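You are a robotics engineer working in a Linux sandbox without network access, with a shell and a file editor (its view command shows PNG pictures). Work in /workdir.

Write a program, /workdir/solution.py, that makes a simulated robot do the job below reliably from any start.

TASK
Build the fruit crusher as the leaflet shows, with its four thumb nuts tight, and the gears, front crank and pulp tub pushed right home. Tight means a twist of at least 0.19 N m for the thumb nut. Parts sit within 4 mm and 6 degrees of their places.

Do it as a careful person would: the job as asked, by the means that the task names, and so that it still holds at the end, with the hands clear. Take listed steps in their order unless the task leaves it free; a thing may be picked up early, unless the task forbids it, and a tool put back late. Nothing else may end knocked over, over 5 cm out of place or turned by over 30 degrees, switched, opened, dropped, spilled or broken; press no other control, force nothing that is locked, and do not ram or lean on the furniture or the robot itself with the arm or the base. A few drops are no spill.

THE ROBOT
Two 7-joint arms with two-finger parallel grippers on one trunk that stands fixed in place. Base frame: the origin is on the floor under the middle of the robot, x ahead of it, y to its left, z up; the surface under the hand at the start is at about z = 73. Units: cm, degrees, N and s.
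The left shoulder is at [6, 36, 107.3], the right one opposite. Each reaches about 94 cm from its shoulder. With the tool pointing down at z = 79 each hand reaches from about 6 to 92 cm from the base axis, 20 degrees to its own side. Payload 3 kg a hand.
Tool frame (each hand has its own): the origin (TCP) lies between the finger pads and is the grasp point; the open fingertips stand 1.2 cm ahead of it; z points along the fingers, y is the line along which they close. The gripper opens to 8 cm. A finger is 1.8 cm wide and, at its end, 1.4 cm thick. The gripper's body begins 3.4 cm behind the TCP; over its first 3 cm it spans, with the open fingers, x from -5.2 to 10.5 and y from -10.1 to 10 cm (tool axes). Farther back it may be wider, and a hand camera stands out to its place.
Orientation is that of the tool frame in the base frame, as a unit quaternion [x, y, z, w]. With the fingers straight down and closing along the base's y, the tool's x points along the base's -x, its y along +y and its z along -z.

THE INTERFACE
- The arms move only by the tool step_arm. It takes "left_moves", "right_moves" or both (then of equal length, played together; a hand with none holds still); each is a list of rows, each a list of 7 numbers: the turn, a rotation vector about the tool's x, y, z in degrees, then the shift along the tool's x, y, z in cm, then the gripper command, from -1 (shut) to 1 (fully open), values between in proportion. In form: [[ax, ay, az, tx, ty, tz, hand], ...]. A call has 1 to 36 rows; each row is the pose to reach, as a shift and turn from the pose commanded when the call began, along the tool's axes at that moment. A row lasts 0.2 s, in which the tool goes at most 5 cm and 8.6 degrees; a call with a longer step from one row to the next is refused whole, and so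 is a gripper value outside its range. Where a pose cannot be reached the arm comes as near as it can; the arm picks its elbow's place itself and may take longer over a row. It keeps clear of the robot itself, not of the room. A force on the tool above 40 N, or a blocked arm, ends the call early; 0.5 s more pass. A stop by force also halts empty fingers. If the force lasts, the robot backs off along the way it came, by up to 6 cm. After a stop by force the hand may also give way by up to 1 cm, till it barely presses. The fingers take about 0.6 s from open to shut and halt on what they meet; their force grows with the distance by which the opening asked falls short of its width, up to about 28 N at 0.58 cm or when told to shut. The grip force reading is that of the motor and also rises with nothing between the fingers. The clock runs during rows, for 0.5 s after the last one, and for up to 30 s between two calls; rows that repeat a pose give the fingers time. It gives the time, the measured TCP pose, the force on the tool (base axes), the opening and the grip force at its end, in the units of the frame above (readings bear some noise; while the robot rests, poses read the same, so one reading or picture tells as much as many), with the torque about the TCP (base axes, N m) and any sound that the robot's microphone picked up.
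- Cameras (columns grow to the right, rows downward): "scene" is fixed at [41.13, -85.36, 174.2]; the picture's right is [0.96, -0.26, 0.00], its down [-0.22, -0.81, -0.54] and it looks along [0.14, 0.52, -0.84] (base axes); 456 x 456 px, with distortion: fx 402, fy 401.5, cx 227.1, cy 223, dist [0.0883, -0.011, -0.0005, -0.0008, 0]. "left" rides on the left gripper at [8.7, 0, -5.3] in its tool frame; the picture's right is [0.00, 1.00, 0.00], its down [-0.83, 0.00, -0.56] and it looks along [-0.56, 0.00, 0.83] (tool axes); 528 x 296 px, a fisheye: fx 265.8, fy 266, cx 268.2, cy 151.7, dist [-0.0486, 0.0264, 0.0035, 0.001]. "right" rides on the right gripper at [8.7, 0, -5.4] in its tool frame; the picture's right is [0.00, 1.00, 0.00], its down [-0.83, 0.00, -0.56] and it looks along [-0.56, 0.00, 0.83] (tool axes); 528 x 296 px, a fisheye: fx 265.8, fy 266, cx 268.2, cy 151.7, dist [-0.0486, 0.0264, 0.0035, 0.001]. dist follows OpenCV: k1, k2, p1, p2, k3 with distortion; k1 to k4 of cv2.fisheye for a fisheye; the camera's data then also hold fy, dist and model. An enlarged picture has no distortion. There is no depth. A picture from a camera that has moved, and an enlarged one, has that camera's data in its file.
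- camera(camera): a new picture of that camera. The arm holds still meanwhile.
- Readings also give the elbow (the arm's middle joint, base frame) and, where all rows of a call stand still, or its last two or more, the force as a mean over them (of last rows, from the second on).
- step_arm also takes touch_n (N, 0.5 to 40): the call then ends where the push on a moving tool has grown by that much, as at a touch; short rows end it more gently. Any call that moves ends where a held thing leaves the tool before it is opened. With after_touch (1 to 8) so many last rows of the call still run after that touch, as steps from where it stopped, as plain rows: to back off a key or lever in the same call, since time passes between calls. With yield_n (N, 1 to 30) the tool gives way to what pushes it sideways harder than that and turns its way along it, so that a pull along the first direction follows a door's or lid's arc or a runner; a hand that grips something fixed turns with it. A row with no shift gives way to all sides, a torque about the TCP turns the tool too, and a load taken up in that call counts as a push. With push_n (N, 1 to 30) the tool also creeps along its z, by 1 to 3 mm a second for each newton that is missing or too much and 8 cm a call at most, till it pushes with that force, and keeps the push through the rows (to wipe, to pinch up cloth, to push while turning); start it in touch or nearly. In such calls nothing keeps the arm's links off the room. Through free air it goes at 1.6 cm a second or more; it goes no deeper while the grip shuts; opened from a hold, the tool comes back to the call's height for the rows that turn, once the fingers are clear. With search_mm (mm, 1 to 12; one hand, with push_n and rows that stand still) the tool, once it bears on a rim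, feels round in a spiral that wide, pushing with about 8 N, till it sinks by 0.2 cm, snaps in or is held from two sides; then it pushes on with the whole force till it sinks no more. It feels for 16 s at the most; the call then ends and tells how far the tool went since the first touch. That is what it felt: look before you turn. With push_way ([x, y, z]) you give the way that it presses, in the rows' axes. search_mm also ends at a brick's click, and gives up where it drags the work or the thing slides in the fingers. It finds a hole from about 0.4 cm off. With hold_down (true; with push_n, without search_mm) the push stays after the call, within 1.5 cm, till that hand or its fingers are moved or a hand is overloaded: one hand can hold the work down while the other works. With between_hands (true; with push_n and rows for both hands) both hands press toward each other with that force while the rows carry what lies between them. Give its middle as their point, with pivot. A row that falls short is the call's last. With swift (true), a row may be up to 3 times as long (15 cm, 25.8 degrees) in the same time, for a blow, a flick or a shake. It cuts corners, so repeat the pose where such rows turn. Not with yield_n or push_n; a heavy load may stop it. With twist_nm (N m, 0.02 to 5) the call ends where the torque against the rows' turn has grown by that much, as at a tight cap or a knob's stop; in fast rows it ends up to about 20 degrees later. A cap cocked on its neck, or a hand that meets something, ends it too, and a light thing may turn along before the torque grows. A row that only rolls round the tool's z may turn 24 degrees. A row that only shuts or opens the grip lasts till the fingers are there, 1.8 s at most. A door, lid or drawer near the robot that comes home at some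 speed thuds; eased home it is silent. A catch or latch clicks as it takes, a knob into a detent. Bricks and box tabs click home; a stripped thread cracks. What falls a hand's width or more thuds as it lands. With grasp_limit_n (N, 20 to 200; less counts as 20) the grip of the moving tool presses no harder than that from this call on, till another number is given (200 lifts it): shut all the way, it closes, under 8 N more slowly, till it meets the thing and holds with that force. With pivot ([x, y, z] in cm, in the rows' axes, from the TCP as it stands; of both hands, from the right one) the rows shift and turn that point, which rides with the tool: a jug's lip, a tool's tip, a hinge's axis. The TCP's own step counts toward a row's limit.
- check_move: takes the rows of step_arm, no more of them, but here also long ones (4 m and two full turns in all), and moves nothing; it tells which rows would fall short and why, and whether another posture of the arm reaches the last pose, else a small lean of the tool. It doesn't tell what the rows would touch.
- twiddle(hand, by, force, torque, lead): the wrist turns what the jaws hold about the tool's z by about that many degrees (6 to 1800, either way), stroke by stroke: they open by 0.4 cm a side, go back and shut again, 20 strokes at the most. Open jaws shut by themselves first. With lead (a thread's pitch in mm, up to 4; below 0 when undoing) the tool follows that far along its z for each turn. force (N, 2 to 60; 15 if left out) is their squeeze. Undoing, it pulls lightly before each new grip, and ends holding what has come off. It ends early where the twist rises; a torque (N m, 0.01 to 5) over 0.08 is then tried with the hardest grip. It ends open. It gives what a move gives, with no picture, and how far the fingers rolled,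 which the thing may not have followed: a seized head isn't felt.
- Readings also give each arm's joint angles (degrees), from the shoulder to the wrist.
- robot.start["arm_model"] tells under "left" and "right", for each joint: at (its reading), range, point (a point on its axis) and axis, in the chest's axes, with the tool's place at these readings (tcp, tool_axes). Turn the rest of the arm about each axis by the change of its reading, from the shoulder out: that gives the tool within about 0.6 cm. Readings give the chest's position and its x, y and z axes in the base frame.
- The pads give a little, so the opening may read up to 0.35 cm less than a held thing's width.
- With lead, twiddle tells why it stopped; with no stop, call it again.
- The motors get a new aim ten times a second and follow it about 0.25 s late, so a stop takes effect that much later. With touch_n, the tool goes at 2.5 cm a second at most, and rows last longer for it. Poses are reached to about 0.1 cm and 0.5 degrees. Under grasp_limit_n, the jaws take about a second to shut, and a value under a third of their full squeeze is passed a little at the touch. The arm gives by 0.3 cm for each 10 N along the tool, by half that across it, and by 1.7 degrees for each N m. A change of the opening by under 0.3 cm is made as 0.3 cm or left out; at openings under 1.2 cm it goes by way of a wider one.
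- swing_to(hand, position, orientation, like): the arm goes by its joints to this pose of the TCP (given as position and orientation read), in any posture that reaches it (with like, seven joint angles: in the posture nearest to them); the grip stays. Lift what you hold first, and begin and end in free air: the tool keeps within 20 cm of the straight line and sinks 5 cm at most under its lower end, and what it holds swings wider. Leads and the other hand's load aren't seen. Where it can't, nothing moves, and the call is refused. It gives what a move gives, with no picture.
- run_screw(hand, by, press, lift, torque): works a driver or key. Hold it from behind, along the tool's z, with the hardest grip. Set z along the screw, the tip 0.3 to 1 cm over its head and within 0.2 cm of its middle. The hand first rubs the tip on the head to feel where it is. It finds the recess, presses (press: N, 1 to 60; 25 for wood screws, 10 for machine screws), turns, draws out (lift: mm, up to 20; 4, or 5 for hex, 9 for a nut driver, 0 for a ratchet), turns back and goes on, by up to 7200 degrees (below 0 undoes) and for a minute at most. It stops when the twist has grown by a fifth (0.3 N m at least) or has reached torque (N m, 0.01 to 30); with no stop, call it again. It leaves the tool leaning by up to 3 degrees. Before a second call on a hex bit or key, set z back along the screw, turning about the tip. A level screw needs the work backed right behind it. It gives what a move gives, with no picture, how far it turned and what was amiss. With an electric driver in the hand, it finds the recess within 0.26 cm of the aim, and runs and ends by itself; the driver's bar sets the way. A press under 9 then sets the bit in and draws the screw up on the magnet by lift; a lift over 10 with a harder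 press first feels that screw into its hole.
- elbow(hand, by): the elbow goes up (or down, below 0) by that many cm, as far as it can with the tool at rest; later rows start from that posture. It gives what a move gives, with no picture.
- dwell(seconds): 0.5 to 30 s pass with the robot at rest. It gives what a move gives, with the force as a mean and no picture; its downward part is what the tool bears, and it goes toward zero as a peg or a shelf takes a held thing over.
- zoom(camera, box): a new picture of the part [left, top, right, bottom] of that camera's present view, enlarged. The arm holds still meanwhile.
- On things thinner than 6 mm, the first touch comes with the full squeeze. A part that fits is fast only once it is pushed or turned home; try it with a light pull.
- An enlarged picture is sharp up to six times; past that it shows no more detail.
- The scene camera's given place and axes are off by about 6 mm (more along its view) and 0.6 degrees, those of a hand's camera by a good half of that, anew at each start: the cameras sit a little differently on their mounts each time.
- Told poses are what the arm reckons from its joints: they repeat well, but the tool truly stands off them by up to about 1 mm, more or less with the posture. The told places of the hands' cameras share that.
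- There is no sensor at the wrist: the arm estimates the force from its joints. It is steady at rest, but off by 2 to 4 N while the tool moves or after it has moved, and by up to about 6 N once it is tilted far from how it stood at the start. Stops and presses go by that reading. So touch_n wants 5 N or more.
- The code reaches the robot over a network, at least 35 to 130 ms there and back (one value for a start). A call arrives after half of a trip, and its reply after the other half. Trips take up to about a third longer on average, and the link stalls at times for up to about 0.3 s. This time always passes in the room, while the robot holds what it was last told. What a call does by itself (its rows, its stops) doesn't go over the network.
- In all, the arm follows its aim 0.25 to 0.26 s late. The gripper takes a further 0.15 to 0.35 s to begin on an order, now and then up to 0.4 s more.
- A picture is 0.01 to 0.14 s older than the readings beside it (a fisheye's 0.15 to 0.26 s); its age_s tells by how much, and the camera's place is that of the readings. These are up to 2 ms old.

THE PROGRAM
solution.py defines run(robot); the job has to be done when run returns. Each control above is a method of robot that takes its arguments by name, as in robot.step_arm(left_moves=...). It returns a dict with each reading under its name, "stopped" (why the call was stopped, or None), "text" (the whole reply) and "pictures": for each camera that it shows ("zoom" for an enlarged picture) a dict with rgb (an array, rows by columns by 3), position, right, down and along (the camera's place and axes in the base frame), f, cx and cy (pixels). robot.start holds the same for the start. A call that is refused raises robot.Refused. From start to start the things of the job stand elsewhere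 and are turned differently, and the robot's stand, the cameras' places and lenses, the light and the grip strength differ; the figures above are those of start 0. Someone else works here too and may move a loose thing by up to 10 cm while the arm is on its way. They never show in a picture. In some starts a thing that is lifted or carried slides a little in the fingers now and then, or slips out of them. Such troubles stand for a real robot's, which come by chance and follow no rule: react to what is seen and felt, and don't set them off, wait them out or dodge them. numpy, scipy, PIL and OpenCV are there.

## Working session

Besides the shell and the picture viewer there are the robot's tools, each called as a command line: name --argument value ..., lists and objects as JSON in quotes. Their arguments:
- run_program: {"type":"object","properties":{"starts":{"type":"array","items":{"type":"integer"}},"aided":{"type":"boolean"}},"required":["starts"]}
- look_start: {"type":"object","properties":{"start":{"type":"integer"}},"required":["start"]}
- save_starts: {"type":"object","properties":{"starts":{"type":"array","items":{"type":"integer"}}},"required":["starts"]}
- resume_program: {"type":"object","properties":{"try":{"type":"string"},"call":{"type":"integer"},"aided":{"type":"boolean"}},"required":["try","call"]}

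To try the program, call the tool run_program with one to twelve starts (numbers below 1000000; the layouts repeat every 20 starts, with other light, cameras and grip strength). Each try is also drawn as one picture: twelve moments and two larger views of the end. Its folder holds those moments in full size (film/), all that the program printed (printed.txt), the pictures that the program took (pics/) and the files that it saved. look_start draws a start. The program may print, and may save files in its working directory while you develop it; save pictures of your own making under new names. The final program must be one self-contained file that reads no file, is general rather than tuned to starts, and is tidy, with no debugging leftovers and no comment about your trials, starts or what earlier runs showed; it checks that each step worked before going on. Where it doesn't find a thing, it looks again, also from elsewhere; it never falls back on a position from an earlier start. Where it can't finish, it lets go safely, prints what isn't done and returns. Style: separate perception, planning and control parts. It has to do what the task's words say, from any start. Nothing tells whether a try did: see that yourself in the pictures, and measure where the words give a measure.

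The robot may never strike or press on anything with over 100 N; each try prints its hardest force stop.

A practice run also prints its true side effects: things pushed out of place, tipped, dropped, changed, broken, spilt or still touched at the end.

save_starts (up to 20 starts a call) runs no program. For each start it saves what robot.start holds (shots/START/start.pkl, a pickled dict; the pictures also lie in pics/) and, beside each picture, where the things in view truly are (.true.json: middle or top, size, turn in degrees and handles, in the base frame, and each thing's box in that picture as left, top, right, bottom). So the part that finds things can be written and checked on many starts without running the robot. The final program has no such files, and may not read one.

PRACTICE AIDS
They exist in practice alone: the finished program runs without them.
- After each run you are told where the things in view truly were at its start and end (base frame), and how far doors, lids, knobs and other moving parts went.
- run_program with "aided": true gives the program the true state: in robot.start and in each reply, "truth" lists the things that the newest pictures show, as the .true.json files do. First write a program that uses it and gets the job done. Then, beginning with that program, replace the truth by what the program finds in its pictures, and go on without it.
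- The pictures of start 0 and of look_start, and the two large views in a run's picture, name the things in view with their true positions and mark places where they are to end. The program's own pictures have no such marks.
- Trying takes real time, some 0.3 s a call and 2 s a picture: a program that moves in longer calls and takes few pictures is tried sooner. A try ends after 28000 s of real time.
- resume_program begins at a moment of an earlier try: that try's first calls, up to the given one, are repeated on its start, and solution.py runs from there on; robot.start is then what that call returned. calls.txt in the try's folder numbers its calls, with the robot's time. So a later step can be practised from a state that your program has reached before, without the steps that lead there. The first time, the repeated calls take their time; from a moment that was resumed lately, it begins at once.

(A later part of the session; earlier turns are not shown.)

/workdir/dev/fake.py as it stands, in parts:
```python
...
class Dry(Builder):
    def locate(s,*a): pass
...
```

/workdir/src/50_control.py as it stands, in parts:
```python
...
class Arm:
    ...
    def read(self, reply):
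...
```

```bash
cd /workdir && cat src/60_job.py; cat dev/fake.py; cat dev/mk.sh dev/build.sh; ls dev
```

```text
# ======================================================================================
# The job
# ======================================================================================

ATTEMPTS = 6
NUT_TORQUE, NUT_PITCH_MM, PRESS_FORCE = 0.36, 1.5, 30
MESH = -15  # The gears mesh where the rolls of the two shafts add up to this.
AT_SHAFT_END = [tilted(90, -25), tilted(90, -35), tilted(270, 25), tilted(270, 35)]


def on_shaft(end, y=0.0, roll=0.0):
    return shift(end * SHAFT_X, y, SHAFT_Z) @ turn(Y, roll)


class Builder(Handler):
    """The leaflet's steps. Places are given in the frame's axes.

    Each step checks its own result, and can be begun again after a setback.
    """

    def fetch(self, kind, way_in):
        """Takes up a part so that it can go its way in; one that lies badly is shifted first."""
        for _ in range(6):
            self.seek()
            for thing in self.scene.loose(kind):
                if kind == "gear" and slant(kind, thing.pose) <= 45 and not thing.bore_known:
                    self.read_bore(thing)
            goal = [self.scene.frame @ place for place in way_in]
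            action = self.planner.next_action(kind, goal)
            if action is None:
                raise Setback(f"no {kind} can be brought to its place")
            note('action', type(action).__name__, action.arm.side, kind, action.thing.middle, action.cost, 'direct' if getattr(action, 'goal', None) is goal else 'DETOUR')  #D
            if isinstance(action, Stroke):
                self.push_aside(action)
                continue
            self.pick(action)
            if action.goal is goal:
                return
            self.set_down(action.goal)
        raise Setback(f"the {kind} can't be taken up the right way")

    def push_aside(self, stroke):
        self.shove(stroke)
        start, end = (self.scene.frame @ pose for pose in stroke.path[1:])
        push = (end - start)[:3, 3]
        stroke.thing.pose = shift(*push - 0.4 * unit(push)) @ stroke.thing.pose

    def leave_on_frame(self, place, spare=0.8):
        """Lets the load go, expecting it to settle at a place."""
        self.load.fitted = True
        thing = self.let_go(spare)
        thing.pose = self.scene.frame @ place
        return thing

    def confirm(self, thing, seat, slack, axis=Z):
        """Checks by eye that a part sits in its seat. One that doesn't counts as loose again."""
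        place = self.inspect(thing, slack)
        slant = np.degrees(np.linalg.norm(place[:3, :3] @ axis - axis))
        if gap(place, seat)[0] > 0.28 or slant > 3:
            thing.fitted = False
            raise Setback(f"the {thing.kind} doesn't sit right")

    def press_home(self, thing, home, face, way, attitudes, opening, slack):
        """Pushes a part with the fingertips on its `face` until it stops, and checks where that is."""
        rest = home - (inverse(self.scene.frame) @ thing.pose)[:3, 3]
        paths = pushes(home + face, way, max(rest @ way, 0) + 0.7, attitudes)
        stopped = self.shove(self.planner.stroke(thing, paths, opening), PRESS_FORCE)
        thing.pose = shift(*self.scene.frame[:3, :3] @ rest) @ thing.pose
        if (home - self.inspect(thing, slack)[:3, 3]) @ way > 0.2 or not stopped:
            raise Setback(f"the {thing.kind} is not right home")

    # ---- Blocks, rollers and bars ----

    def fit_block(self, end, side):
        seat = shift(end * SHAFT_X, side * WALL_Y, NOTCH_FLOOR + 1.3)
        block = self.scene.fitted_at("block", seat)
        if block is None:
            self.fetch("block", [shift(z=4.5) @ seat, seat])
            self.ease_in(shift(z=2.6) @ seat, -Z, 0.8, 2.7, seat[:3, 3] + 2 * Z, 5)
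            block = self.leave_on_frame(seat)
        self.confirm(block, seat, [0.1, 0.1, 0.1, 1, 1, 1])

    def fit_roller(self, end):
        """The roller only just fits between the blocks. So its far end is rested on the far
        block, and its near end is swung down, dipped in and drawn to the near block."""
        def resting(tilt):
            return (shift(end * SHAFT_X, BODY_Y + 0.55, WALL_TOP + 0.05) @ turn(X, -tilt)
                    @ shift(0, -BODY_Y, 2.28))

        seat = on_shaft(end, 0, MESH / 2)
        roller = self.scene.fitted_at("roller", seat)
        if roller is None:
            hang = next((tilt for tilt in range(HANG, 30, -8)
                         if self.planner.reaches("roller", shift(z=6) @ resting(tilt + 5), seat)), 30)
            self.fetch("roller", [shift(z=4) @ resting(hang), resting(hang / 2), resting(-5), seat])
            self.line_up(shift(z=2.5) @ resting(hang), seat[:3, 3] + [0, -1, 2], 13)
            self.slide(shift(z=1) @ resting(hang - 10), resting(hang - 15), speed=1.5)
            self.slide(*[resting(tilt) for tilt in np.linspace(hang - 15, -5, 7)[1:]], speed=2, touch=15)
            drawn = shift(y=-0.8) @ resting(-5)
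            y = drawn[1, 3] + self.slide(drawn, speed=0.5, touch=12)[1]
            if self.slide(shift(0, y + 0.45, -0.05) @ seat, touch=15)[2] > 1.2:
                raise Setback("the roller won't go in")
            roller = self.leave_on_frame(seat)
        self.confirm(roller, seat, [0.1, 0.15, 0.2, 1.5, 4, 0.5], Y)

    def fit_bar(self, side):
        """The rollers leave the fingers no room, so the bar slides the last bit by itself."""
        seat = shift(0, side * WALL_Y, WALL_TOP + 0.5)
        bar = self.scene.fitted_at("bar", seat)
        if bar is None:
            self.fetch("bar", [shift(z=4.5) @ seat, shift(z=1.4) @ seat])
            entry = shift(z=STUD_TOP - WALL_TOP) @ seat
            depth = 1.9 - 0.3 * abs(self.grip.pose[0, 3])
            focus = apply(entry @ self.grip.pose, [4.5 + max(0, self.grasp[0, 3]), 0, 1])
            self.ease_in(entry, -Z, 0.8, depth, focus, 9)
            bar = self.leave_on_frame(seat)
        self.confirm(bar, seat, [0.1, 0.1, 0.2, 0.5, 1.5, 0.5])

    # ---- Nuts ----

    def start_nut(self, entry):
        """Sets a nut on its stud. The jaws stay shut on it."""
        self.fetch("nut", [shift(z=2.4) @ entry, entry])
        self.line_up(shift(z=0.9) @ entry, entry[:3, 3] - Z, 5)
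        slip = to_twist(self.grasp @ self.grip.pose)
        if abs(slip[0]) > 0.25 or abs(slip[2]) > 0.5 or abs(slip[4]) > 4:
            raise Setback("the nut sits askew in the fingers")
        self.slide(shift(z=0.3) @ entry)
        self.slide(shift(z=-1.4) @ entry, speed=0.4, touch=6)
        nut, self.load = self.load, None
        nut.fitted, nut.pose = True, self.arm.tool @ self.grasp
        return nut

    def fit_nut(self, end, side):
        seat = shift(end * STUD_X, side * WALL_Y, WALL_TOP + 2.6)
        nut = self.scene.fitted_at("nut", seat)
        if nut is None:
            nut = self.start_nut(shift(*seat[:2, 3], STUD_TOP + 1.6))
        else:
            place = shift(*seat[:2, 3], (inverse(self.scene.frame) @ nut.pose)[2, 3])
            grips = sorted(FITTING_GRIPS["nut"], key=lambda grip: grip.cost)
            paths = [[shift(z=5) @ place @ grip.pose, place @ grip.pose] for grip in grips]
            self.begin(self.planner.stroke(nut, paths, 3.8))
        tight = self.arm.screw(NUT_TORQUE, NUT_PITCH_MM)
        nut.pose = self.scene.frame @ seat
        self.withdraw()
        if gap(self.inspect(nut, [0.05, 0.05, 0.4, 0.5, 0.5, 0.1]), seat)[0] > 0.3 or not tight:
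            raise Setback("the nut is not tight on its bar")

    # ---- Gears and crank ----

    def shaft_roll(self, end):
        """Measures how far the square of a shaft is turned about y."""
        self.use(self.right)
        view = self.look(apply(self.scene.frame, [end * SHAFT_X, -9.5, SHAFT_Z]), 19, 4, 60, -5)
        if view:
            place = self.scene.frame @ on_shaft(end, 0, MESH / 2)
            others = self.scene.bodies(self.scene.fitted_at("roller", on_shaft(end)))
            pose, rating = search([view], SHAFT, place, [0.1, 0.1, 0.1, 0.1, 20, 0.1], others, place)
            note('shaft', to_twist(inverse(place) @ pose) + [0, 0, 0, 0, MESH / 2, 0], rating)  #D
            show(view, [(SHAFT, pose)], others, f'shaft {rating:.2f}')  #D
            if rating > SURE:
                return wrap(to_twist(inverse(place) @ pose)[4], 90) + MESH / 2
        raise Setback("the shaft's square can't be made out")

    def turn_shaft(self, end, wanted, tolerance):
        """Brings a shaft near a roll by pinching its square. Returns the roll that it has."""
        for _ in range(3):
            roll = self.shaft_roll(end)
            if abs(roll - wanted) < tolerance:
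                return roll
            paths = [[shift(z=5) @ tool, tool] for yaw, lean in ((90, -18), (270, 18))
                     for tool in [on_shaft(end, -9.9, wanted) @ hold((0, 0, 0), yaw, lean)]]
            self.begin(self.planner.stroke(self.scene.fitted_at("roller", on_shaft(end)), paths, 2))
            self.arm.set_jaws(0)
            self.arm.set_jaws(2)
            self.withdraw()
            tolerance += 2
        raise Setback("the shaft won't stay as it is turned")

    def read_bore(self, gear):
        """Finds how a gear's square hole is turned, which its twelve teeth don't tell."""
        self.use_near(gear.middle)
        axis = heading(gear.pose[:3, 1])
        bearing = self.arm.kinematics.bearing(gear.middle)
        for yaw in sorted((axis, axis + 180), key=lambda yaw: abs(wrap(yaw - bearing))):
            if view := self.look(gear.middle, 22, 4.5, yaw, -5):
                if not self.locate(gear, view):
                    break
                others = self.scene.bodies(gear)
                poses = [gear.pose @ turn(Y, roll) for roll in (0, 30, 60)]
                ratings = [fit([view], BORE, pose, [0.04] * 3 + [0.1, 1, 0.1], others, pose)[1]
                           for pose in poses]
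                note('bore', np.array(ratings))  #D
                show(view, [(BORE, poses[np.argmax(ratings)])], others, 'bore')  #D
                if max(ratings) > np.median(ratings) + 0.15:
                    gear.pose, gear.bore_known = poses[np.argmax(ratings)], True
                    return
        raise Setback("the gear's hole can't be made out")

    def fit_gear(self, end):
        home, slack = on_shaft(end, SHOULDER_Y - 0.695), [0.05, 0.3, 0.05, 0.5, 4, 0.5]
        gear = self.scene.fitted_at("gear", home)
        if gear is None:
            mate = self.scene.fitted_at("gear", on_shaft(-end, SHOULDER_Y))
            roll = self.turn_shaft(end, MESH - self.shaft_roll(-end) if mate else MESH / 2, 5)
            entry = on_shaft(end, SHAFT_END_Y - 0.695, roll)
            self.fetch("gear", [shift(y=-0.9) @ entry, shift(y=1.75) @ entry])
            self.ease_in(entry, Y, 0.9, 1.75, [end * SHAFT_X, -9, SHAFT_Z], 6)
            gear = self.leave_on_frame(shift(y=1.75) @ entry, 0.5)
            self.inspect(gear, slack)
        self.press_home(gear, home[:3, 3], -0.695 * Y, Y, AT_SHAFT_END, 1.8, slack)

    def fit_crank(self):
        home, slack = on_shaft(-1, SHOULDER_Y - 1.39), [0.05, 0.3, 0.05, 0.5, 30, 0.5]
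        crank = self.scene.fitted_at("crank", home)
        if crank is None:
            entry = on_shaft(-1, SHAFT_END_Y, self.turn_shaft(-1, MESH / 2, 9))
            self.fetch("crank", [shift(y=-1.1) @ entry, shift(y=1.7) @ entry])
            self.ease_in(entry, Y, 1.1, 1.85, [-SHAFT_X + 2, -11, SHAFT_Z], 8, PRESS_FORCE)
            crank = self.leave_on_frame(on_shaft(-1, SHAFT_END_Y + 1.5, 80))
            self.inspect(crank, slack)
        self.press_home(crank, home[:3, 3], -2.9 * Y, Y, AT_SHAFT_END, 0, slack)

    def hang_crank(self):
        """Leads the crank's handle between the jaws, past the mark as need be, till it hangs straight."""
        crank, aim = self.scene.fitted_at("crank", on_shaft(-1)), 90
        for tolerance in (2, 2, 2.5, 3, 4):
            if crank is None:
                break
            roll = to_twist(inverse(self.scene.frame) @ crank.pose)[4]
            if abs(roll - 90) < tolerance:
                return
            aim += np.clip(90 - roll, -5, 5)
            handles = [apply(on_shaft(-1, SHOULDER_Y - 1.39, angle), [7, -6.2, 0])
                       for angle in np.linspace(roll, aim, 4)]
            paths = [[hold(point, yaw, lean) for point in (handles[0] + 4 * Z, *handles)]
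                     for yaw, lean in ((90, -20), (270, 35), (270, 45))]
            self.arm.creep(self.begin(self.planner.stroke(crank, paths, 3.4))[1:], 1.5)
            self.arm.set_jaws(2.2)
            self.arm.set_jaws(3.4)
            crank.pose = crank.pose @ turn(Y, 90 - roll)
            self.withdraw()
            self.inspect(crank, [0.05, 0.1, 0.05, 0.5, 6, 0.5])
        raise Setback("the crank doesn't hang straight down")

    # ---- Hopper and tub ----

    def fit_hopper(self):
        seat = shift(z=SEAT_TOP)
        hopper = self.scene.fitted_at("hopper", seat)
        if hopper is None:
            self.fetch("hopper", [shift(z=3.5) @ seat, seat])
            self.ease_in(shift(z=RIM_TOP), -Z, 1.3, 0.85, [0, 0, SEAT_TOP + 3], 14)
            hopper = self.leave_on_frame(seat)
        self.confirm(hopper, seat, [0.15, 0.15, 0.2, 1.5, 1.5, 1])

    def fit_tub(self):
        home = shift(0.2, 0, BOARD_TOP)
        tub = self.scene.fitted_at("tub", home)
        if tub is None:
            entry, rest = shift(-16.2, 0, BOARD_TOP + 0.45), shift(-8.4, 0, BOARD_TOP)
            self.fetch("tub", [shift(-1.1, 0, 8) @ entry, shift(-1.1) @ entry, rest])
            self.ease_in(entry, X, 1.1, 7.8, [-13, 0, 5], 12)
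            self.slide(rest)
            tub = self.leave_on_frame(rest)
        attitudes = [turn(X, roll) @ tilted(0, -30) for roll in (0, 10, -10, 18, -18)]
        self.press_home(tub, home[:3, 3], np.array([-9.8, 0, 3.6]), X, attitudes, 0,
                        [0.3, 0.2, 0.05, 0.2, 0.2, 1.5])

    # ---- The whole ----

    def steps(self):
        ends, sides = {1: "rear", -1: "front"}, {1: "left", -1: "right"}
        corners = {(end, side): f"{ends[end]} {sides[side]}" for side in SIGNS for end in SIGNS}
        return ([("finding the parts", self.survey)]
                + [(f"{name} bearing block", self.fit_block, *at) for at, name in corners.items()]
                + [(f"{name} roller", self.fit_roller, end) for end, name in ends.items()]
                + [(f"{name} keeper bar", self.fit_bar, side) for side, name in sides.items()]
                + [(f"{name} thumb nut", self.fit_nut, *at) for at, name in corners.items()]
                + [(f"{name} gear", self.fit_gear, end) for end, name in ends.items()]
                + [("crank", self.fit_crank), ("crank straight down", self.hang_crank),
                   ("hopper", self.fit_hopper), ("pulp tub", self.fit_tub)])

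    def attempt(self, name, step, *where):
        """Does a step, anew after each setback. Tells whether it is done."""
        for retry in range(ATTEMPTS):
            try:
                if retry:
                    self.recover()
                step(*where)
                return True
            except (Setback, self.robot.Refused) as trouble:
                print(f"{name}: {trouble}")
                note('SETBACK', name, trouble)  #D
        return False

    def stand_clear(self):
        if self.load:
            self.recover()
        self.park()


def run(robot):
    builder = Builder(robot)
    left_over = list(itertools.dropwhile(lambda step: builder.attempt(*step), builder.steps()))
    builder.attempt("standing clear", builder.stand_clear)
    if left_over:
        print("Not done:", ", ".join(step[0] for step in left_over))
    else:
        print("The fruit crusher is built.")
# offline kinematic dry run: fake.py K... (layouts)
exec(open('/workdir/dev/env.py').read())
OUT=[]
def note(*a):
    if a[0]=='action': OUT.append(f"{a[2][0].upper()}{a[5]:.1f}"+('' if a[6]=='direct' else '~' if a[1]=='Move' else '>'))
B=[None]
def play(arm,poses,**o):
    b=B[0]; J,room=arm.kinematics.solve(poses)
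    if room.min()<0: OUT.append(f'[unreach {int((room<0).sum())}/{len(poses)}{"END" if room[-1]<0 else ""}]')
    jump=np.abs(np.diff(np.vstack([arm.joints,J])[np.r_[True,room>0]],axis=0))
    if len(jump) and jump.max()>60: OUT.append(f'[jump j{jump.max(0).argmax()+1} {jump.max():.0f}]')
    if 'touch_n' not in o and len(poses)>2:
        ob=Obstacles(b.scene.level,b.scene.bodies(b.load))
        c=[ob.clearance(hand_bodies(p,max(arm.jaws,arm.opening)),1) for p in poses]
        if min(c[1:])<0: OUT.append(f'[hit {min(c):.1f}@{int(np.argmin(c))}/{len(c)}]')
    arm.tool,arm.joints,arm.stopped=poses[-1],J[-1],''
    arm.opening=max(arm.jaws,b.grip.width if b.load else getattr(b,'_w',0))
Arm.play=play
Arm.picture=lambda *a:1
Arm.raise_elbow=lambda a:None
def screw(a,*x): a.jaws=a.opening=3.85; return True
Arm.screw=screw
class Dry(Builder):
    def locate(s,*a): pass
    def measure_load(s,*a): pass
    def measure_frame(s,*a): pass
    def inspect(s,t,*a): return inverse(s.scene.frame)@t.pose
    def pick(s,m):
        s.use(m.arm); s._w=m.grip.width; Builder.pick(s,m); s._w=0
    def set_down(s,goal):
        s.extra.append((s.load.shape,goal[-1],(255,0,255))); Builder.set_down(s,goal)
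    def shove(s,st,force=0):
        OUT.append('s'+(f'{st.arm.side[0].upper()}{st.cost:.1f}' if st else '?')); 
        if st: s.scene.things.remove(st.thing)
        try: Builder.shove(s,st,0)
        finally:
            if st: s.scene.things.append(st.thing)
        return True
    def shaft_roll(s,end):
        s.use(s.right)
        if not s.look(apply(s.scene.frame,[end*SHAFT_X,-9.5,SHAFT_Z]),19,4,60,-5): OUT.append('[no shaft view]')
        return -7.5
    def read_bore(s,g):
        s.use(s.right); g.bore_known=True
        if abs(g.pose[1,1])>0.3 and g.pose[1,1]<0: g.pose=g.pose@turn(Y,30)
if __name__=='__main__':
  ims=[]
  for k in map(int,sys.argv[1:]):
    b=restore(srun(k),1); b.__class__=Dry; B[0]=b; b.extra=[]; t0=time.time(); line=[]
    for n,(name,f,*a) in list(enumerate(b.steps()))[1:]:
        OUT.clear()
        try: f(*a)
        except Setback as e:
            OUT.append(f'FAIL({e})'); b.load=None
        line.append(name.split()[-1][:3]+':'+','.join(OUT))
    print(k,f'{time.time()-t0:.0f}s',' '.join(line),flush=True)
    cv2.imwrite(f'/tmp/dry_{k:02d}.png',topmap(restore(srun(k),1),b.extra,str(k)))
def upto(k,n):
    b=restore(srun(k),1); b.__class__=Dry; B[0]=b; b.extra=[]
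    for name,f,*a in b.steps()[1:n]:
        try: f(*a)
        except Setback as e: b.load=None
    return b
#!/bin/bash
# mk.sh LAST [run step]  -> dev build, optionally resuming at a step of a run
cd /workdir
if [ -n "$2" ]; then f=$(ls runs/$2*/state_$(printf %02d $3)_*.pkl | tail -1); echo "RESUME='$(base64 -w0 $f)'" > /tmp/cfg.py; echo $f; else echo "RESUME=None" > /tmp/cfg.py; fi
echo "LAST=$1" >> /tmp/cfg.py
dev/build.sh /tmp/cfg.py dev/x_run.py $EXTRA
#!/bin/bash
# build.sh final            -> tidy solution.py
# build.sh [extra files]    -> dev build with hooks
cd /workdir
if [ "$1" = final ]; then cat src/*.py | grep -v '#D$' > solution.py
else cat src/*.py dev/hooks.py "$@" > solution.py; fi
python3 -m py_compile solution.py && wc -l solution.py
build.sh
cL.npy
cR.npy
env.py
fake.py
hooks.py
lg.sh
m_frame.py
m_leaf.py
m_parts.py
m_roller.py
meas.py
mk.sh
mont.py
sub.py
t_cal.py
t_fr.py
t_mem.py
t_pads.py
t_stock.py
tile.py
tr.py
x_cal.py
x_rol.py
x_run.py
x_survey.py
xlib.py
```

```bash
cd /workdir && cat dev/hooks.py dev/x_run.py dev/env.py dev/lg.sh dev/sub.py
```

```text
# ---------------------------------------------------------------- dev hooks
import time as _time, pickle as _pickle, os as _os
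np.set_printoptions(suppress=True, linewidth=200, precision=2)
_CALLS = [0]
_T0 = _time.time()
def note(*a):
    with open('log.txt', 'a') as f: print(f'[{_CALLS[0]} {_time.time()-_T0:.0f}s]', *[np.round(x, 3) if isinstance(x, (float, np.floating)) else x for x in a], file=f)
def keep_view(arm, view):
    view.call = _CALLS[0]
    with open('views.pkl', 'ab') as f:
        _pickle.dump(dict(call=_CALLS[0], side=arm.side, tool=arm.tool, opening=arm.opening, correction=arm.correction, told=view.told, truth=_TRUTH[0]), f)
_TRUTH = [None]
class Logged:
    def __init__(s, robot): s._r = robot; s.start = robot.start; s.Refused = robot.Refused
    def __getattr__(s, name):
        if name.startswith('_'): raise AttributeError(name)
        def call(**kw):
            try: r = getattr(s._r, name)(**kw)
            except s.Refused as e:
                note('  REFUSED', name, e); raise
            _CALLS[0] += 1
            if r.get('truth') is not None: _TRUTH[0] = r['truth']
            h = kw.get('hand') or kw.get('camera') or ('left' if 'left_moves' in kw else 'right')
            o = {k: v for k, v in kw.items() if not k.endswith('_moves') and k not in ('hand', 'box', 'camera')}
            if name == 'zoom' or h + '_position' not in r: note('  .', name, h[0], r['text'][:300] if name == 'check_move' else '')
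            else:
                rows = kw.get(h + '_moves', [])
                note('  .', name, h[0], len(rows), np.array(rows[-1]) if rows else '', o or '', 'p', np.array(r[h + '_position']), 'F', np.array(r[h + '_force']).round(1), 'M', np.array(r[h + '_moment']),
                     'w', r[h + '_gripper_width'], 'g', r[h + '_grasp_force'], 'j', np.array(r[h + '_joint angles']).round().astype(int), r['stopped'] or '')
                extra = [l for l in r['text'].split('\n') if l.strip() and not l.startswith(('left_', 'right_', 'chest', 'time', 'truth', 'left joints', 'right joints'))]
                if extra: note('    T', ' | '.join(extra)[:500])
            return r
        return call
def show(view, items, others=(), txt=''):
    im = np.ascontiguousarray(view.rgb[:, :, ::-1])
    for k, (sh, T) in enumerate(items):
        px = view.edges_of(sh, T, [o for j, o in enumerate(items) if j != k] + list(others))[1]
        for p in px: cv2.circle(im, tuple(np.round(p * 16).astype(int)), 10, (255, 0, 255) if k == 0 else (0, 255, 255), -1, cv2.LINE_AA, 4)
    cv2.putText(im, txt, (3, 520), 0, 0.6, (0, 0, 255), 2)
    cv2.imwrite(f'o{_CALLS[0]:04d}.jpg', im, [cv2.IMWRITE_JPEG_QUALITY, 88])
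    names = {id(v): k for k, v in SHAPES.items()}
    with open('shown.pkl', 'ab') as f:
        _pickle.dump(dict(call=view.call, txt=txt, items=[(names.get(id(s)), T) for s, T in items], others=[(names.get(id(s)), T) for s, T in others]), f)

def save_state(b, k):
    d = dict(step=k, calls=_CALLS[0], start={a: v for a, v in b.robot.start.items() if a not in ('pictures', 'truth')},
             pics={s: {a: (v if a != 'rgb' else v[:4, :4]) for a, v in b.robot.start['pictures'][s].items()} for s in ('left', 'right')},
             arms={a.side: {x: v for x, v in a.__dict__.items() if x not in ('robot', 'kinematics')} for a in (b.left, b.right)},
             frames={a.side: f for a, f in b.frames.items()}, arm=b.arm.side, level=b.scene.level, headroom=b.headroom, footprints=b.scene.footprints,
             things=[{x: v for x, v in t.__dict__.items() if x != 'shape'} for t in b.scene.things])
    _pickle.dump(d, open(f'state_{k:02d}_{_CALLS[0]}.pkl', 'wb'))
def run(robot):
    import base64
    robot = Logged(robot); first = 0
    if RESUME:
        d = _pickle.loads(base64.b64decode(RESUME)); robot.start = dict(d['start'], pictures=d['pics'])
    b = Builder(robot)
    if RESUME:
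        first, _CALLS[0] = d['step'], d['calls']
        for a in (b.left, b.right): a.__dict__.update(d['arms'][a.side]); b.frames[a] = d['frames'][a.side]
        b.arm, b.scene.level, b.headroom = getattr(b, d['arm']), d['level'], d['headroom'] or 6.5
        for t in d['things']: b.scene.things.append(Thing(t['kind'], t['pose'])); b.scene.things[-1].__dict__.update(t)
        b.scene.footprints = d.get('footprints', np.vstack([apply(t.pose, t.shape.corners)[:, :2] for t in b.scene.things]))
    for k, step in enumerate(b.steps()):
        if first <= k <= LAST + 1:
            save_state(b, k)
            if k > LAST: break
            note('=====', k, step[0])
            if not b.attempt(*step):
                print('GAVE UP at', k, step[0]); break
    else: print('BUILT')
    b.attempt('clear', b.stand_clear)
import os
os.environ['OMP_NUM_THREADS']=os.environ['OPENBLAS_NUM_THREADS']='1'
import json,sys,glob,time,pickle
for _f in sorted(glob.glob('/workdir/src/*.py')): exec(compile(open(_f).read(),_f,'exec'))
np.set_printoptions(suppress=True,linewidth=160)
def load(f):
    c=json.load(open(f[:-4]+'.json'));c['rgb']=cv2.imread(f)[:,:,::-1].copy();v=View(c,np.eye(4),8);v.name=f;return v
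def draw(v,items,sc=1.0,txt=None):
    im=cv2.resize(v.rgb[:,:,::-1],None,fx=sc,fy=sc,interpolation=cv2.INTER_CUBIC if sc>1 else cv2.INTER_AREA)
    for k,(sh,T) in enumerate(items):
        _,px,_,_=v.edges_of(sh,T,[o for j,o in enumerate(items) if j!=k])
        for p in px: cv2.circle(im,tuple(np.round(((p+.5)*sc-.5)*16).astype(int)),8,(255,0,255),-1,cv2.LINE_AA,4)
    if txt: cv2.putText(im,txt,(3,14),0,0.45,(0,0,255),1)
    return im
def tile(ims,cols,out):
    ims=list(ims)
    while len(ims)%cols: ims.append(np.zeros_like(ims[0]))
    cv2.imwrite(out,np.vstack([np.hstack(ims[i:i+cols]) for i in range(0,len(ims),cols)]))
def loadrun(run):
    run=run if '/' in run else glob.glob(f'/workdir/runs/{run}*')[0]
    recs=[]
    with open(run+'/views.pkl','rb') as f:
        while True:
            try: recs.append(pickle.load(f))
            except EOFError: break
    files=sorted(glob.glob(run+'/pics/*_zoom.png'),key=lambda f:int(f.split('/')[-1].split('_')[0]))[-len(recs):]
    out=[]
    for f,r in zip(files,recs):
        v=load(f); v.__dict__.update(r); v.screens=hand_bodies(v.tool,v.opening)[:3]; v.pose=v.corrected(r['correction'] if r['correction'].shape==(6,) else np.zeros(6)); out.append(v)
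    return out
def note(*a): pass
NAMES={'bearing block':'block','fluted roller':'roller','gear':'gear','keeper bar':'bar','crank':'crank','hopper':'hopper','pulp tub':'tub','thumb nut':'nut'}
def truth(start):
    seen={}
    for f in glob.glob(f'/workdir/shots/{start%20}/pics/*.true.json'):
        for t in json.load(open(f))['things']: seen[(t['name'],tuple(t['centre']))]=(NAMES[t['name']],np.array(t['centre']),t['yaw'])
    return list(seen.values())
FRAMES=[(60,-20),(60,-15),(45,-10),(60,-10),(60,-15),(55,-15),(65,-15),(50,-10),(55,-5),(55,-5),(55,-5),(60,-5),(45,-5),(60,-25),(55,-10),(60,-20),(60,-5),(75,-15),(45,-25),(65,-25)]
def survey_views(run):
    V=loadrun(run); fr=np.load(os.path.dirname(V[0].name)+'/../frame.npy'); fr=shift(*fr[:3,3])@turn(Z,heading(fr[:3,0])); out=[]
    for side in ('left','right'):
        W=[v for v in V if v.side==side]; pads=[v for v in W if v.opening<7]; k=W.index(pads[-1]); fv=[v for v in W[k+1:k+5] if v.focal>505]
        c,f=calibrate(fv,pads,fr)
        for v in W:
            if v not in pads: v.pose=v.corrected(c); out.append(v)
    return out,f
def show(*a): pass
def keep_view(*a): pass
class FakeRobot: pass
def restore(run, step):
    d=pickle.load(open(sorted(glob.glob(f'/workdir/runs/{run}*/state_{step:02d}_*.pkl'))[-1],'rb'))
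    r=FakeRobot(); r.start=dict(d['start'],pictures=d['pics']); b=Builder(r)
    for a in (b.left,b.right): a.__dict__.update(d['arms'][a.side]); b.frames[a]=d['frames'][a.side]
    b.arm,b.scene.level,b.headroom=getattr(b,d['arm']),d['level'],d['headroom']
    for t in d['things']: b.scene.things.append(Thing(t['kind'],t['pose'])); b.scene.things[-1].__dict__.update(t)
    b.headroom=b.headroom or 6.5
    b.scene.footprints = d.get('footprints', np.vstack([apply(t.pose, t.shape.corners)[:, :2] for t in b.scene.things]))
    return b
def shown(run):
    run=glob.glob(f'/workdir/runs/{run}*')[0]; out={}
    with open(run+'/shown.pkl','rb') as f:
        while True:
            try: d=pickle.load(f); out[d['call']]=d
            except EOFError: break
    return out
def srun(k): return f'{24+k//10:03d}_start{100+k}'
def topmap(b, extra=(), txt='', sc=3.6):
    im=np.full((int(90*sc),int(130*sc),3),255,np.uint8)
    P=lambda p:np.round(np.c_[(58-p[:,1])*sc,(102-p[:,0])*sc]).astype(np.int32)
    col={'block':(0,120,255),'nut':(0,0,0),'gear':(0,200,230),'frame':(0,130,0),'crank':(0,130,0)}
    for a in (b.left,b.right):
        for r in (27,80): cv2.circle(im,tuple(P(a.kinematics.shoulder[None])[0].tolist()),int(r*sc),(255,200,200) if a is b.left else (200,200,255),1,cv2.LINE_AA)
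    for t in b.scene.things:
        for s in t.shape.solids: cv2.polylines(im,[cv2.convexHull(P(apply(t.pose,s)))],True,col.get(t.kind,(110,110,110)),1,cv2.LINE_AA)
    for sh,T,c in extra:
        for s in sh.solids: cv2.polylines(im,[cv2.convexHull(P(apply(T,s)))],True,c,1,cv2.LINE_AA)
    cv2.putText(im,txt,(3,16),0,0.55,(0,0,255),1); cv2.rectangle(im,(0,0),im.shape[1::-1],(0,0,0))
    return im
def why(b,thing,tools,opening):
    out=[]
    for a in (b.left,b.right):
        J,r=a.kinematics.solve(tools); out.append(f'{a.side[0]}{r.round().astype(int)}')
    worst={}
    for tool in tools:
        for nm,body in zip(('fin','fin','palm','wrist'),hand_bodies(tool,opening)):
            h=bounds(*body)[0][2]-b.scene.level
            if h<(0 if nm=='fin' else .5): worst[nm,'table']=h
            for t in b.scene.things:
                if t is not thing:
                    c=Obstacles(0,[(t.shape,t.pose)]).clearance([body],.2,False)
                    if c<.2: worst[nm,t.kind]=min(c,worst.get((nm,t.kind),9))
    return ' '.join(out)+' '+' '.join(f'{a}-{k}:{c:.1f}' for (a,k),c in worst.items())
#!/bin/bash
# lg.sh [run] : compact log (no dwell/zoom, no joints)
r=$(ls -d /workdir/runs/${1}* | tail -1)
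grep -v -e '\. dwell' -e '\. zoom' -e 'T stopped in row' $r/log.txt | sed -E 's/ j \[[^]]*\]//; s/ +/ /g; s/\[ /[/g; s/^\[([0-9]+) [0-9]+s\]/\1/; s/\. step_arm/./; s/; the commanded pose.*//; s/the force on the tool changed by as much as was asked/TOUCH/; s/ M \[[^]]*\]//' | cut -c1-${2:-330}
import glob as _g
def _find(a):
    fs=[f for f in sorted(_g.glob('/workdir/src/*.py')) if a in open(f).read()]
    assert len(fs)==1 and open(fs[0]).read().count(a)==1,(fs,a); return fs[0]
def sub(a,b):
    f=_find(a); s=open(f).read(); open(f,'w').write(s.replace(a,b))
def between(a,b,new):
    f=_find(a); s=open(f).read(); i=s.index(a); j=s.index(b,i+1) if b else len(s); open(f,'w').write(s[:i]+new+s[j:])
```

```bash
cd /workdir && python3 - <<'E'
s=open('dev/fake.py').read()
s=s.replace("def locate(s,*a): pass","def locate(s,*a): return True")
s=s.replace("Arm.raise_elbow=lambda a:None","Arm.raise_elbow=lambda a:None\nArm.unwind=lambda a:None")
open('dev/fake.py','w').write(s)
E
(python3 dev/fake.py 0 1 2 3 4 5 6 7 8 9 > /tmp/dryA.txt 2>&1 &) ; python3 dev/fake.py 10 11 12 13 14 15 16 17 18 19 > /tmp/dryB.txt 2>&1; sleep 20; cat /tmp/dryA.txt /tmp/dryB.txt
```

```text
0 22s blo:R-1.9 blo:R-1.3 blo:R4.4 blo:L3.4~,R2.9 rol:R9.1 rol:R9.2 bar:L-0.2 bar:L3.1~,R3.3 nut:R-2.0 nut:R-1.9 nut:R-0.5 nut:R0.3 gea:R9.5,sR1.3 gea:R10.2,sR1.7 cra:R6.6,sR0.6 dow: hop:L-2.7 tub:L0.4,sL1.8
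1 12s blo:R-0.7 blo:L0.5 blo:R2.3 blo:R2.3 rol:R8.0 rol:R8.1 bar:R4.3 bar:R6.6 nut:R-2.8 nut:L-1.8 nut:R-1.4 nut:R0.3 gea:R9.1,sR1.3 gea:R9.8,sR1.7 cra:R7.1,sR0.6 dow: hop:L-2.7 tub:L-0.3,sL1.8
2 27s blo:R-2.1 blo:R-1.3 blo:L-0.3 blo:L4.3~,L-0.3 rol:R6.4 rol:R8.1 bar:L2.1 bar:L4.3~,L-1.0 nut:R-2.4 nut:R-2.2 nut:L-0.4 nut:L-0.4 gea:R8.5,sR1.3 gea:R9.2,sR1.7 cra:L3.4~,R0.2,sR0.6 dow: hop:L-4.1 tub:L-1.1,sL1.9
3 12s blo:L-1.2 blo:R-0.3 blo:L2.6 blo:FAIL(no block can be brought to its place) rol:R7.0 rol:R6.3 bar:R2.0 bar:L4.2 nut:L-3.3 nut:R-2.2 nut:R-2.8 nut:R-1.8 gea:R7.5,sR1.3 gea:R8.0,sR1.7 cra:R5.7,sR0.6 dow: hop:L-3.7 tub:L-1.1,sL1.8
4 20s blo:R0.4 blo:R0.6 blo:R0.9 blo:R2.8~,R0.1 rol:R8.2 rol:R8.5 bar:R5.2 bar:L3.4~,R3.5 nut:R-2.4 nut:R-2.0 nut:R-1.1 nut:R0.1 gea:R8.7,sR1.3 gea:R9.4,sR1.7 cra:R6.5,sR0.6 dow: hop:L-3.6 tub:L-0.3,sL1.8
5 25s blo:R-1.4 blo:L0.5 blo:L4.3 blo:L3.2~,R0.3 rol:R8.4 rol:R8.6 bar:R3.3 bar:L3.9~,R4.8 nut:R-2.2 nut:R-1.7 nut:R-1.5 nut:R0.1 gea:R8.5,sR1.3 gea:R9.2,sR1.7 cra:R7.2,sR0.6 dow: hop:L-3.6 tub:L1.5~,L-0.4,sL1.8
6 18s blo:L-2.9 blo:R-0.3 blo:R0.8 blo:L1.9 rol:R7.7 rol:R7.8 bar:R3.2 bar:L3.3~,R0.2 nut:R-2.4 nut:L-2.2 nut:R-0.9 nut:R0.9 gea:R8.8,sR1.3 gea:R9.5,sR1.7 cra:R5.5,sR0.6 dow: hop:L-2.6 tub:L-0.2,sL1.8
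7 20s blo:R-2.8 blo:R-2.2 blo:L0.4 blo:L2.9~,R0.8 rol:R7.5 rol:R7.7 bar:L2.2 bar:R4.7~,L2.6 nut:L-4.2 nut:R-2.5 nut:R-2.3 nut:R-1.3 gea:R7.9,sR1.3 gea:R8.4,sR1.7 cra:L6.2,sR0.6 dow:[hit -0.1@0/8] hop:L-3.1 tub:L-1.0,sL1.8
8 17s blo:L-3.2 blo:R-1.4 blo:L1.5 blo:R1.9 rol:R7.2 rol:R7.3 bar:R2.3 bar:R4.4~,R2.0 nut:R-3.3 nut:R-3.3 nut:R-2.9 nut:R-1.2 gea:R7.6,sR1.3 gea:R8.3,sR1.7 cra:R5.2,sR0.6 dow: hop:L-3.7 tub:L-1.1,sL1.8
9 17s blo:L-4.2 blo:L-1.3 blo:R-1.0 blo:R2.8 rol:R6.4 rol:R6.7 bar:R0.6 bar:L6.5~,R1.7 nut:L-4.1 nut:R-1.7 nut:R-1.5 nut:L-1.2 gea:R7.9,sR1.3 gea:R8.5,sR1.7 cra:L6.2,sR0.6,FAIL(the crank is not right home) dow: hop:L-4.2 tub:L-1.8,sL1.8
10 18s blo:L-4.3 blo:L-2.4 blo:L0.2,[unreach 8/21],[jump j1 69] blo:R0.5 rol:R6.3 rol:R6.4 bar:R4.0 bar:R5.4~,R1.7 nut:R-3.2 nut:R-2.7 nut:L-1.6 nut:R-0.4 gea:R7.8,sR1.3 gea:R8.1,sR1.7 cra:R5.9,sR0.6 dow: hop:L-3.9 tub:L-1.9,sL1.8
11 26s blo:L-3.5 blo:R0.2 blo:L4.5~,L-1.8 blo:R5.4~,R-1.7 rol:R6.2 rol:R6.3 bar:L2.1 bar:L3.5~,R3.5 nut:R-3.8 nut:R-2.3 nut:L-1.5 nut:L-0.2 gea:R7.6,sR1.3 gea:R8.2,sR1.7 cra:R5.3,sR0.6 dow: hop:L-3.4 tub:L-1.3,sL1.8
12 32s blo:R-1.8 blo:R2.0 blo:R2.7 blo:L4.9~,R1.5 rol:R6.7 rol:R6.9 bar:R4.8 bar:R5.0~,R0.7 nut:R-2.1 nut:R-2.2 nut:R-1.1 nut:R-1.0 gea:R4.3~,[unreach 1/11],[jump j3 67],[unreach 3/7],[jump j3 68],[unreach 1/16],R2.2,sR1.3 gea:R8.9,sR1.7 cra:L5.6,sR0.6 dow:[hit -0.1@0/8] hop:L-4.1 tub:L1.4~,L-1.7,sL1.9,[jump j1 68]
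13 14s blo:R-0.7 blo:R1.6 blo:R5.8 blo:R3.6~,R0.2 rol:R9.2 rol:R9.5 bar:R6.7 bar:R10.3,[jump j5 77],[jump j5 65] nut:R-1.8 nut:R-0.6 nut:R0.2 nut:R0.6 gea:R9.3,sR1.3 gea:R10.0,sR1.7 cra:R7.4,sR0.6 dow: hop:R-1.7 tub:L0.8,sL1.7
14 19s blo:R-2.2 blo:R-0.1 blo:L1.0 blo:FAIL(no block can be brought to its place) rol:R7.0 rol:R6.4 bar:R4.7 bar:R3.3~,L-0.4 nut:L-4.0 nut:R-1.7 nut:L-0.6 nut:R-1.5 gea:R8.2,sR1.3 gea:R8.7,sR1.7 cra:L6.5,sR0.6 dow: hop:L-3.4 tub:L-1.1,sL1.8
15 20s blo:L-1.9 blo:R-1.7 blo:R-0.2 blo:L3.1 rol:R8.6 rol:R8.8 bar:R3.3 bar:R4.7~,R3.6 nut:R-2.3 nut:R-0.8 nut:R0.1 nut:R0.2 gea:R9.0,sR1.3 gea:R9.7,sR1.7 cra:R6.7,sR0.6 dow: hop:L-2.0 tub:L1.5~,L0.3,sL1.8
16 17s blo:L-3.1 blo:R-0.1 blo:L0.8 blo:L3.5 rol:R6.0 rol:R6.1 bar:R1.1 bar:L3.6~,R1.7 nut:R-3.7 nut:R-2.5 nut:R-1.6 nut:L-0.8 gea:R7.5,sR1.3 gea:R8.0,sR1.7 cra:R4.6,sR0.6 dow: hop:L-4.3 tub:L-2.0,sL1.8
17 15s blo:L0.5 blo:L0.7,[unreach 1/19] blo:R1.0 blo:R4.4~,R4.8 rol:R8.0 rol:R10.1 bar:R5.6 bar:FAIL(no bar can be brought to its place) nut:R1.3 nut:L-2.3 nut:R-1.4 nut:R-0.6 gea:R8.6,sR1.3 gea:R9.3,sR1.7 cra:R6.1,sR0.6 dow: hop:L-0.8 tub:L-0.1,sL1.2
18 24s blo:R-1.4 blo:R-1.0 blo:R3.3~,R1.3 blo:L3.1~,R2.0 rol:R8.5 rol:R8.9 bar:L4.4 bar:L1.3>,sL1.3,L5.1 nut:R-1.2 nut:R-0.8 nut:R-0.1 nut:L1.4 gea:R10.3,sR1.3 gea:R10.1,sR1.7 cra:R3.1~,R2.3,sR0.6 dow: hop:R-1.7 tub:L2.6,sL1.8
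19 11s blo:R-1.0 blo:R1.1 blo:R2.7 blo:R3.4 rol:R9.4 rol:R9.6 bar:R4.1 bar:R7.2 nut:R-1.3 nut:R-1.2 nut:R-0.1 nut:R1.2 gea:R9.3,sR1.3 gea:R10.0,sR1.7 cra:R6.8,sR0.6 dow: hop:L0.6 tub:L3.3,sL1.4
```

```bash
cd /workdir && dev/lg.sh 029_start133 220 | grep -n -B12 -A12 'SETBACK' | head -70
```

```text
237-235 . r 1 [-0.05 -1.07 0.13 0.13 -0.07 -0.3 -1. ] p [57.56 -33.32 84.99] F [0.8 -0.6 -2.8] w 0.88 g 34.4 
238-235 slide [0.1 -0.19 0.48 1.15 0.18 -0.1 ] 
239-236 . r 1 [0. 0. 0. 0. 0. 0. -0.57] p [57.57 -33.32 85.01] F [1.2 -0.5 1. ] w 1.68 g 0.1 
240-237 . r 8 [0. 0. 0. -0. -0. -7.5 -0.57] p [56.67 -36.04 91.96] F [-0.5 1.5 -0.9] w 1.68 g 0.0 
241-239 frame [-0.12 -0.15 -0.09 0.17 -0.14 -0.09] 0.739
242-239 inspect roller [-2.5 0.02 11.62 -0.02 -7.4 0.03] 0.799
243-239 ===== 7 left keeper bar
244-239 action Move right bar [41.72 -19.18 73.56] 6.732 direct
245-240 . r 9 [-6.21 21.41 7.31 -10.49 16.37 12.46 -0.28] p [41.43 -21.8 81.94] F [-0.5 -0.1 1.2] w 2.88 g 0.1 
246-242 locate bar [-0.29 0.26 -0.05 -0.11 0.02 -0.14] 0.917
247-243 . r 4 [-0.06 0.35 -0.02 -0.26 0.31 3.44 -0.28] p [41.19 -21.53 78.55] F [1. 0.1 1.5] w 2.88 g 0.1 
248-244 . r 11 [0.17 -0.07 -0.02 -0.04 0.03 4.05 -0.28] {'touch_n': 10} p [41.23 -21.57 77.11] F [-0.6 -1.3 2.5] w 2.88 g 0.0 stopped in row 6 (right hand): TOUCH
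249:244 SETBACK left keeper bar something is in the way of the bar
250-246 . r 8 [0. 0. 0. -0.01 -0.02 -4. -0.28] {'touch_n': 25} p [41.19 -21.44 81.11] F [0.2 1. -0.2] w 2.88 g 0.1 
251-246 action Move right bar [41.43 -18.92 73.51] 6.294 direct
252-247 . r 16 [-7.5 -3.19 93.13 1.36 -0.62 -6.99 -0.28] p [41.68 -22.78 88.04] F [-0.3 0.3 0.1] w 2.88 g 0.0 
253-248 . r 15 [-8.14 5.22 86.37 0.35 -1.5 6.08 -0.28] p [40.88 -23.49 81.88] F [0.1 1. 2.1] w 2.88 g 0.1 
254-249 . elbow r 0 {'by': 30} p [40.88 -23.5 81.87] F [0.1 1. 2. ] w 2.88 g 0.1 
255-249 T right hand out of reach, approached as far as the arm can: row 1
256-251 locate bar [0.31 0.09 -0.03 0.13 0.2 -0. ] 0.959
257-252 . r 5 [-0.01 0.12 -0.21 0.1 0.39 3.58 -0.28] p [41.42 -22.55 78.49] F [0.5 -1. 1.6] w 2.88 g 0.0 
258-253 . r 11 [-0.09 0.12 0.43 0.01 -0.05 4.06 -0.28] {'touch_n': 10} p [41.42 -21.43 74.5 ] F [0.5 0.2 0.3] w 2.88 g 0.1 
259-254 . r 1 [0. 0. 0. 0. 0. 0. -1.] p [41.4 -21.44 74.5 ] F [0.2 0.9 -1.3] w 1.66 g 35.1 
260-255 . r 7 [0. 0. 0. 1.32 0.01 -4.82 -1. ] p [41.47 -21.49 79.55] F [-0.6 -0.6 -2.7] w 1.66 g 35.0 
261-257 load bar [0.08 0.11 -0. 0.69 -1.34 0.08] 0.834
--
275-267 . r 3 [0.17 0.12 -0.13 -0.15 -0.04 0.51 -1. ] {'touch_n': 9} p [62.55 -19.42 88.45] F [-0.7 0.4 5.1] w 1.66 g 35.2 
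276-267 slide [0.05 0.02 0.18 -0.21 -0.23 -0.12] 
277-268 . r 1 [0. 0. 0. 0. 0. 0. -0.38] p [62.55 -19.42 88.46] F [-0.3 0.9 1.2] w 2.46 g 0.1 
278-269 . r 8 [0. 0. 0. 0. 0. -7.5 -0.38] p [64.64 -19.59 95.47] F [-0.2 1.6 -2.5] w 2.46 g 0.0 
279-271 frame [-0.12 0.14 -0.03 -0.14 -0.12 -0. ] 0.738
280-271 inspect bar [-0.07 5.61 12.92 0.01 -0.94 0.11] 0.936
281-271 ===== 8 right keeper bar
282-271 action Move right bar [51.32 -41.74 73.65] 6.993 direct
283-272 . r 11 [1.31 -16.45 0.7 9.05 -22.57 15.95 -0.28] p [51.39 -41.84 82.11] F [-1.9 -1.2 1.7] w 2.86 g 0.1 
284-274 locate bar [-0.15 0.16 -0.14 0.01 0.09 -0.02] 0.954
285-275 . r 5 [-0.18 0.2 0.28 0.22 0.26 3.62 -0.28] p [51.19 -41.65 78.53] F [-0.4 -3. 0.8] w 2.86 g 0.1 
286-276 . r 11 [0.39 0.08 -0.41 0.01 0.04 4.02 -0.28] {'touch_n': 10} p [51.16 -41.66 77.63] F [-1.7 -3.5 1.3] w 2.86 g 0.1 stopped in row 4 (right hand): TOUCH
287:276 SETBACK right keeper bar something is in the way of the bar
288-278 . r 8 [0. 0. 0. 0. 0.06 -4. -0.28] {'touch_n': 25} p [51.13 -41.63 79.16] F [-1.2 -0.2 -0.2] w 2.86 g 0.1 stopped in row 5 (right hand): TOUCH
289-278 action Move right bar [51.18 -41.58 73.52] 7.29 direct
290-279 . r 6 [0.27 0.2 -0.07 -0.06 0.06 -2.85 -0.28] p [51.22 -41.51 82.04] F [-1. 1.7 0.5] w 2.86 g 0.2 
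291-281 locate bar [-0.02 -0.02 -0.06 -0.27 -0.29 -0.04] 0.939
292-282 . r 5 [0.19 -0.66 -0.14 0.05 -0.07 3.6 -0.28] p [51.2 -41.69 78.48] F [-2.4 -2. 5.1] w 2.86 g 0.0 
293-283 . r 11 [0.55 0.25 0.43 0.08 0.07 4.03 -0.28] {'touch_n': 10} p [51.14 -41.69 77.86] F [-0.9 -3.7 2.3] w 2.86 g 0.0 stopped in row 4 (right hand): TOUCH
294:283 SETBACK right keeper bar something is in the way of the bar
295-285 . r 8 [0. 0. 0. -0.05 0.03 -4. -0.28] {'touch_n': 25} p [51.2 -41.48 81.83] F [0.6 0.9 0.2] w 2.86 g 0.1 
296-285 action Move right bar [51.16 -41.6 73.46] 7.312 direct
297-286 . r 5 [-0.26 0.14 -0.14 0.07 -0.09 -0.12 -0.28] p [51.14 -41.61 82.05] F [-1.8 -0.4 0.8] w 2.86 g 0.1 
298-288 locate bar [0.02 0.03 -0.01 0. 0.06 0.01] 0.891
299-289 . r 5 [-0.03 0.09 0.42 -0.02 0.08 3.62 -0.28] p [51.14 -41.64 78.46] F [-1.5 -4.9 4.7] w 2.86 g 0.1 
300-290 . r 11 [0.89 0.08 -0.15 -0.02 0.03 4.02 -0.28] {'touch_n': 10} p [51.19 -41.69 77.8 ] F [-0.9 -4.2 0.8] w 2.86 g 0.2 stopped in row 4 (right hand): TOUCH
301:290 SETBACK right keeper bar something is in the way of the bar
302-292 . r 8 [0. 0. 0. 0. 0.05 -4. -0.28] {'touch_n': 25} p [51.06 -41.43 81.75] F [-1.5 0.6 0.2] w 2.86 g 0.0 
303-293 . r 1 [1.15 0.1 -0.11 0.1 0.26 0.04 -0.28] p [51.1 -41.31 81.81] F [-1.3 -5.8 0.8] w 2.86 g 0.1 
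304-293 action Move right bar [51.18 -41.57 73.45] 7.369 direct
305-294 . r 5 [-1.18 0.09 -0.27 -0.06 -0.23 -0.13 -0.28] p [51.12 -41.4 81.85] F [-1.3 -0.1 2. ] w 2.86 g 0.0 
306-296 locate bar [-0.01 -0.02 0.02 -0. -0.01 -0. ] 0.945
307-297 . r 4 [-0.49 -0.15 0.19 -0.04 -0.13 3.4 -0.28] p [51.18 -41.42 81.5 ] F [0.7 0.1 -0.5] w 2.86 g 0.1 stopped in row 2 (right hand): the force on the tool passed its limit at 40 N (the readings are from after the stop)
308-297 T stops so far: 1, the hardest at 40 N | stopped in row 2 (right hand): the force on the tool passed its limit at 40 N (the readings are from after the stop)
309:297 SETBACK right keeper bar the right arm fell short stopped in row 2 (right hand): the force on the tool passed its limit at 40 N (the readings are from after the stop)
310-298 T stops so far: 1, the hardest at 40 N
311-299 . r 8 [0. 0. 0. -0. -0.03 -4. -0.28] {'touch_n': 25} p [51.12 -41.34 85.54] F [1. 1. -1.9] w 2.86 g 0.0 
312-299 T stops so far: 1, the hardest at 40 N
313-299 action Move right bar [51.17 -41.59 73.47] 7.72 direct
314-300 . r 4 [-0.26 -0.15 0.31 -0.03 -0.19 3.58 -0.28] p [51.15 -41.61 81.96] F [0.9 -0.9 0.4] w 2.86 g 0.1 
315-300 T stops so far: 1, the hardest at 40 N
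316-301 T stops so far: 1, the hardest at 40 N
317-302 locate bar [-0.01 0.03 0.02 0.06 0.1 -0.02] 0.928
318-303 . r 4 [-0.32 -0.06 -0.25 -0. 0.09 3.5 -0.28] p [51.22 -41.62 78.39] F [0.9 -4.1 2.4] w 2.86 g 0.1 
```

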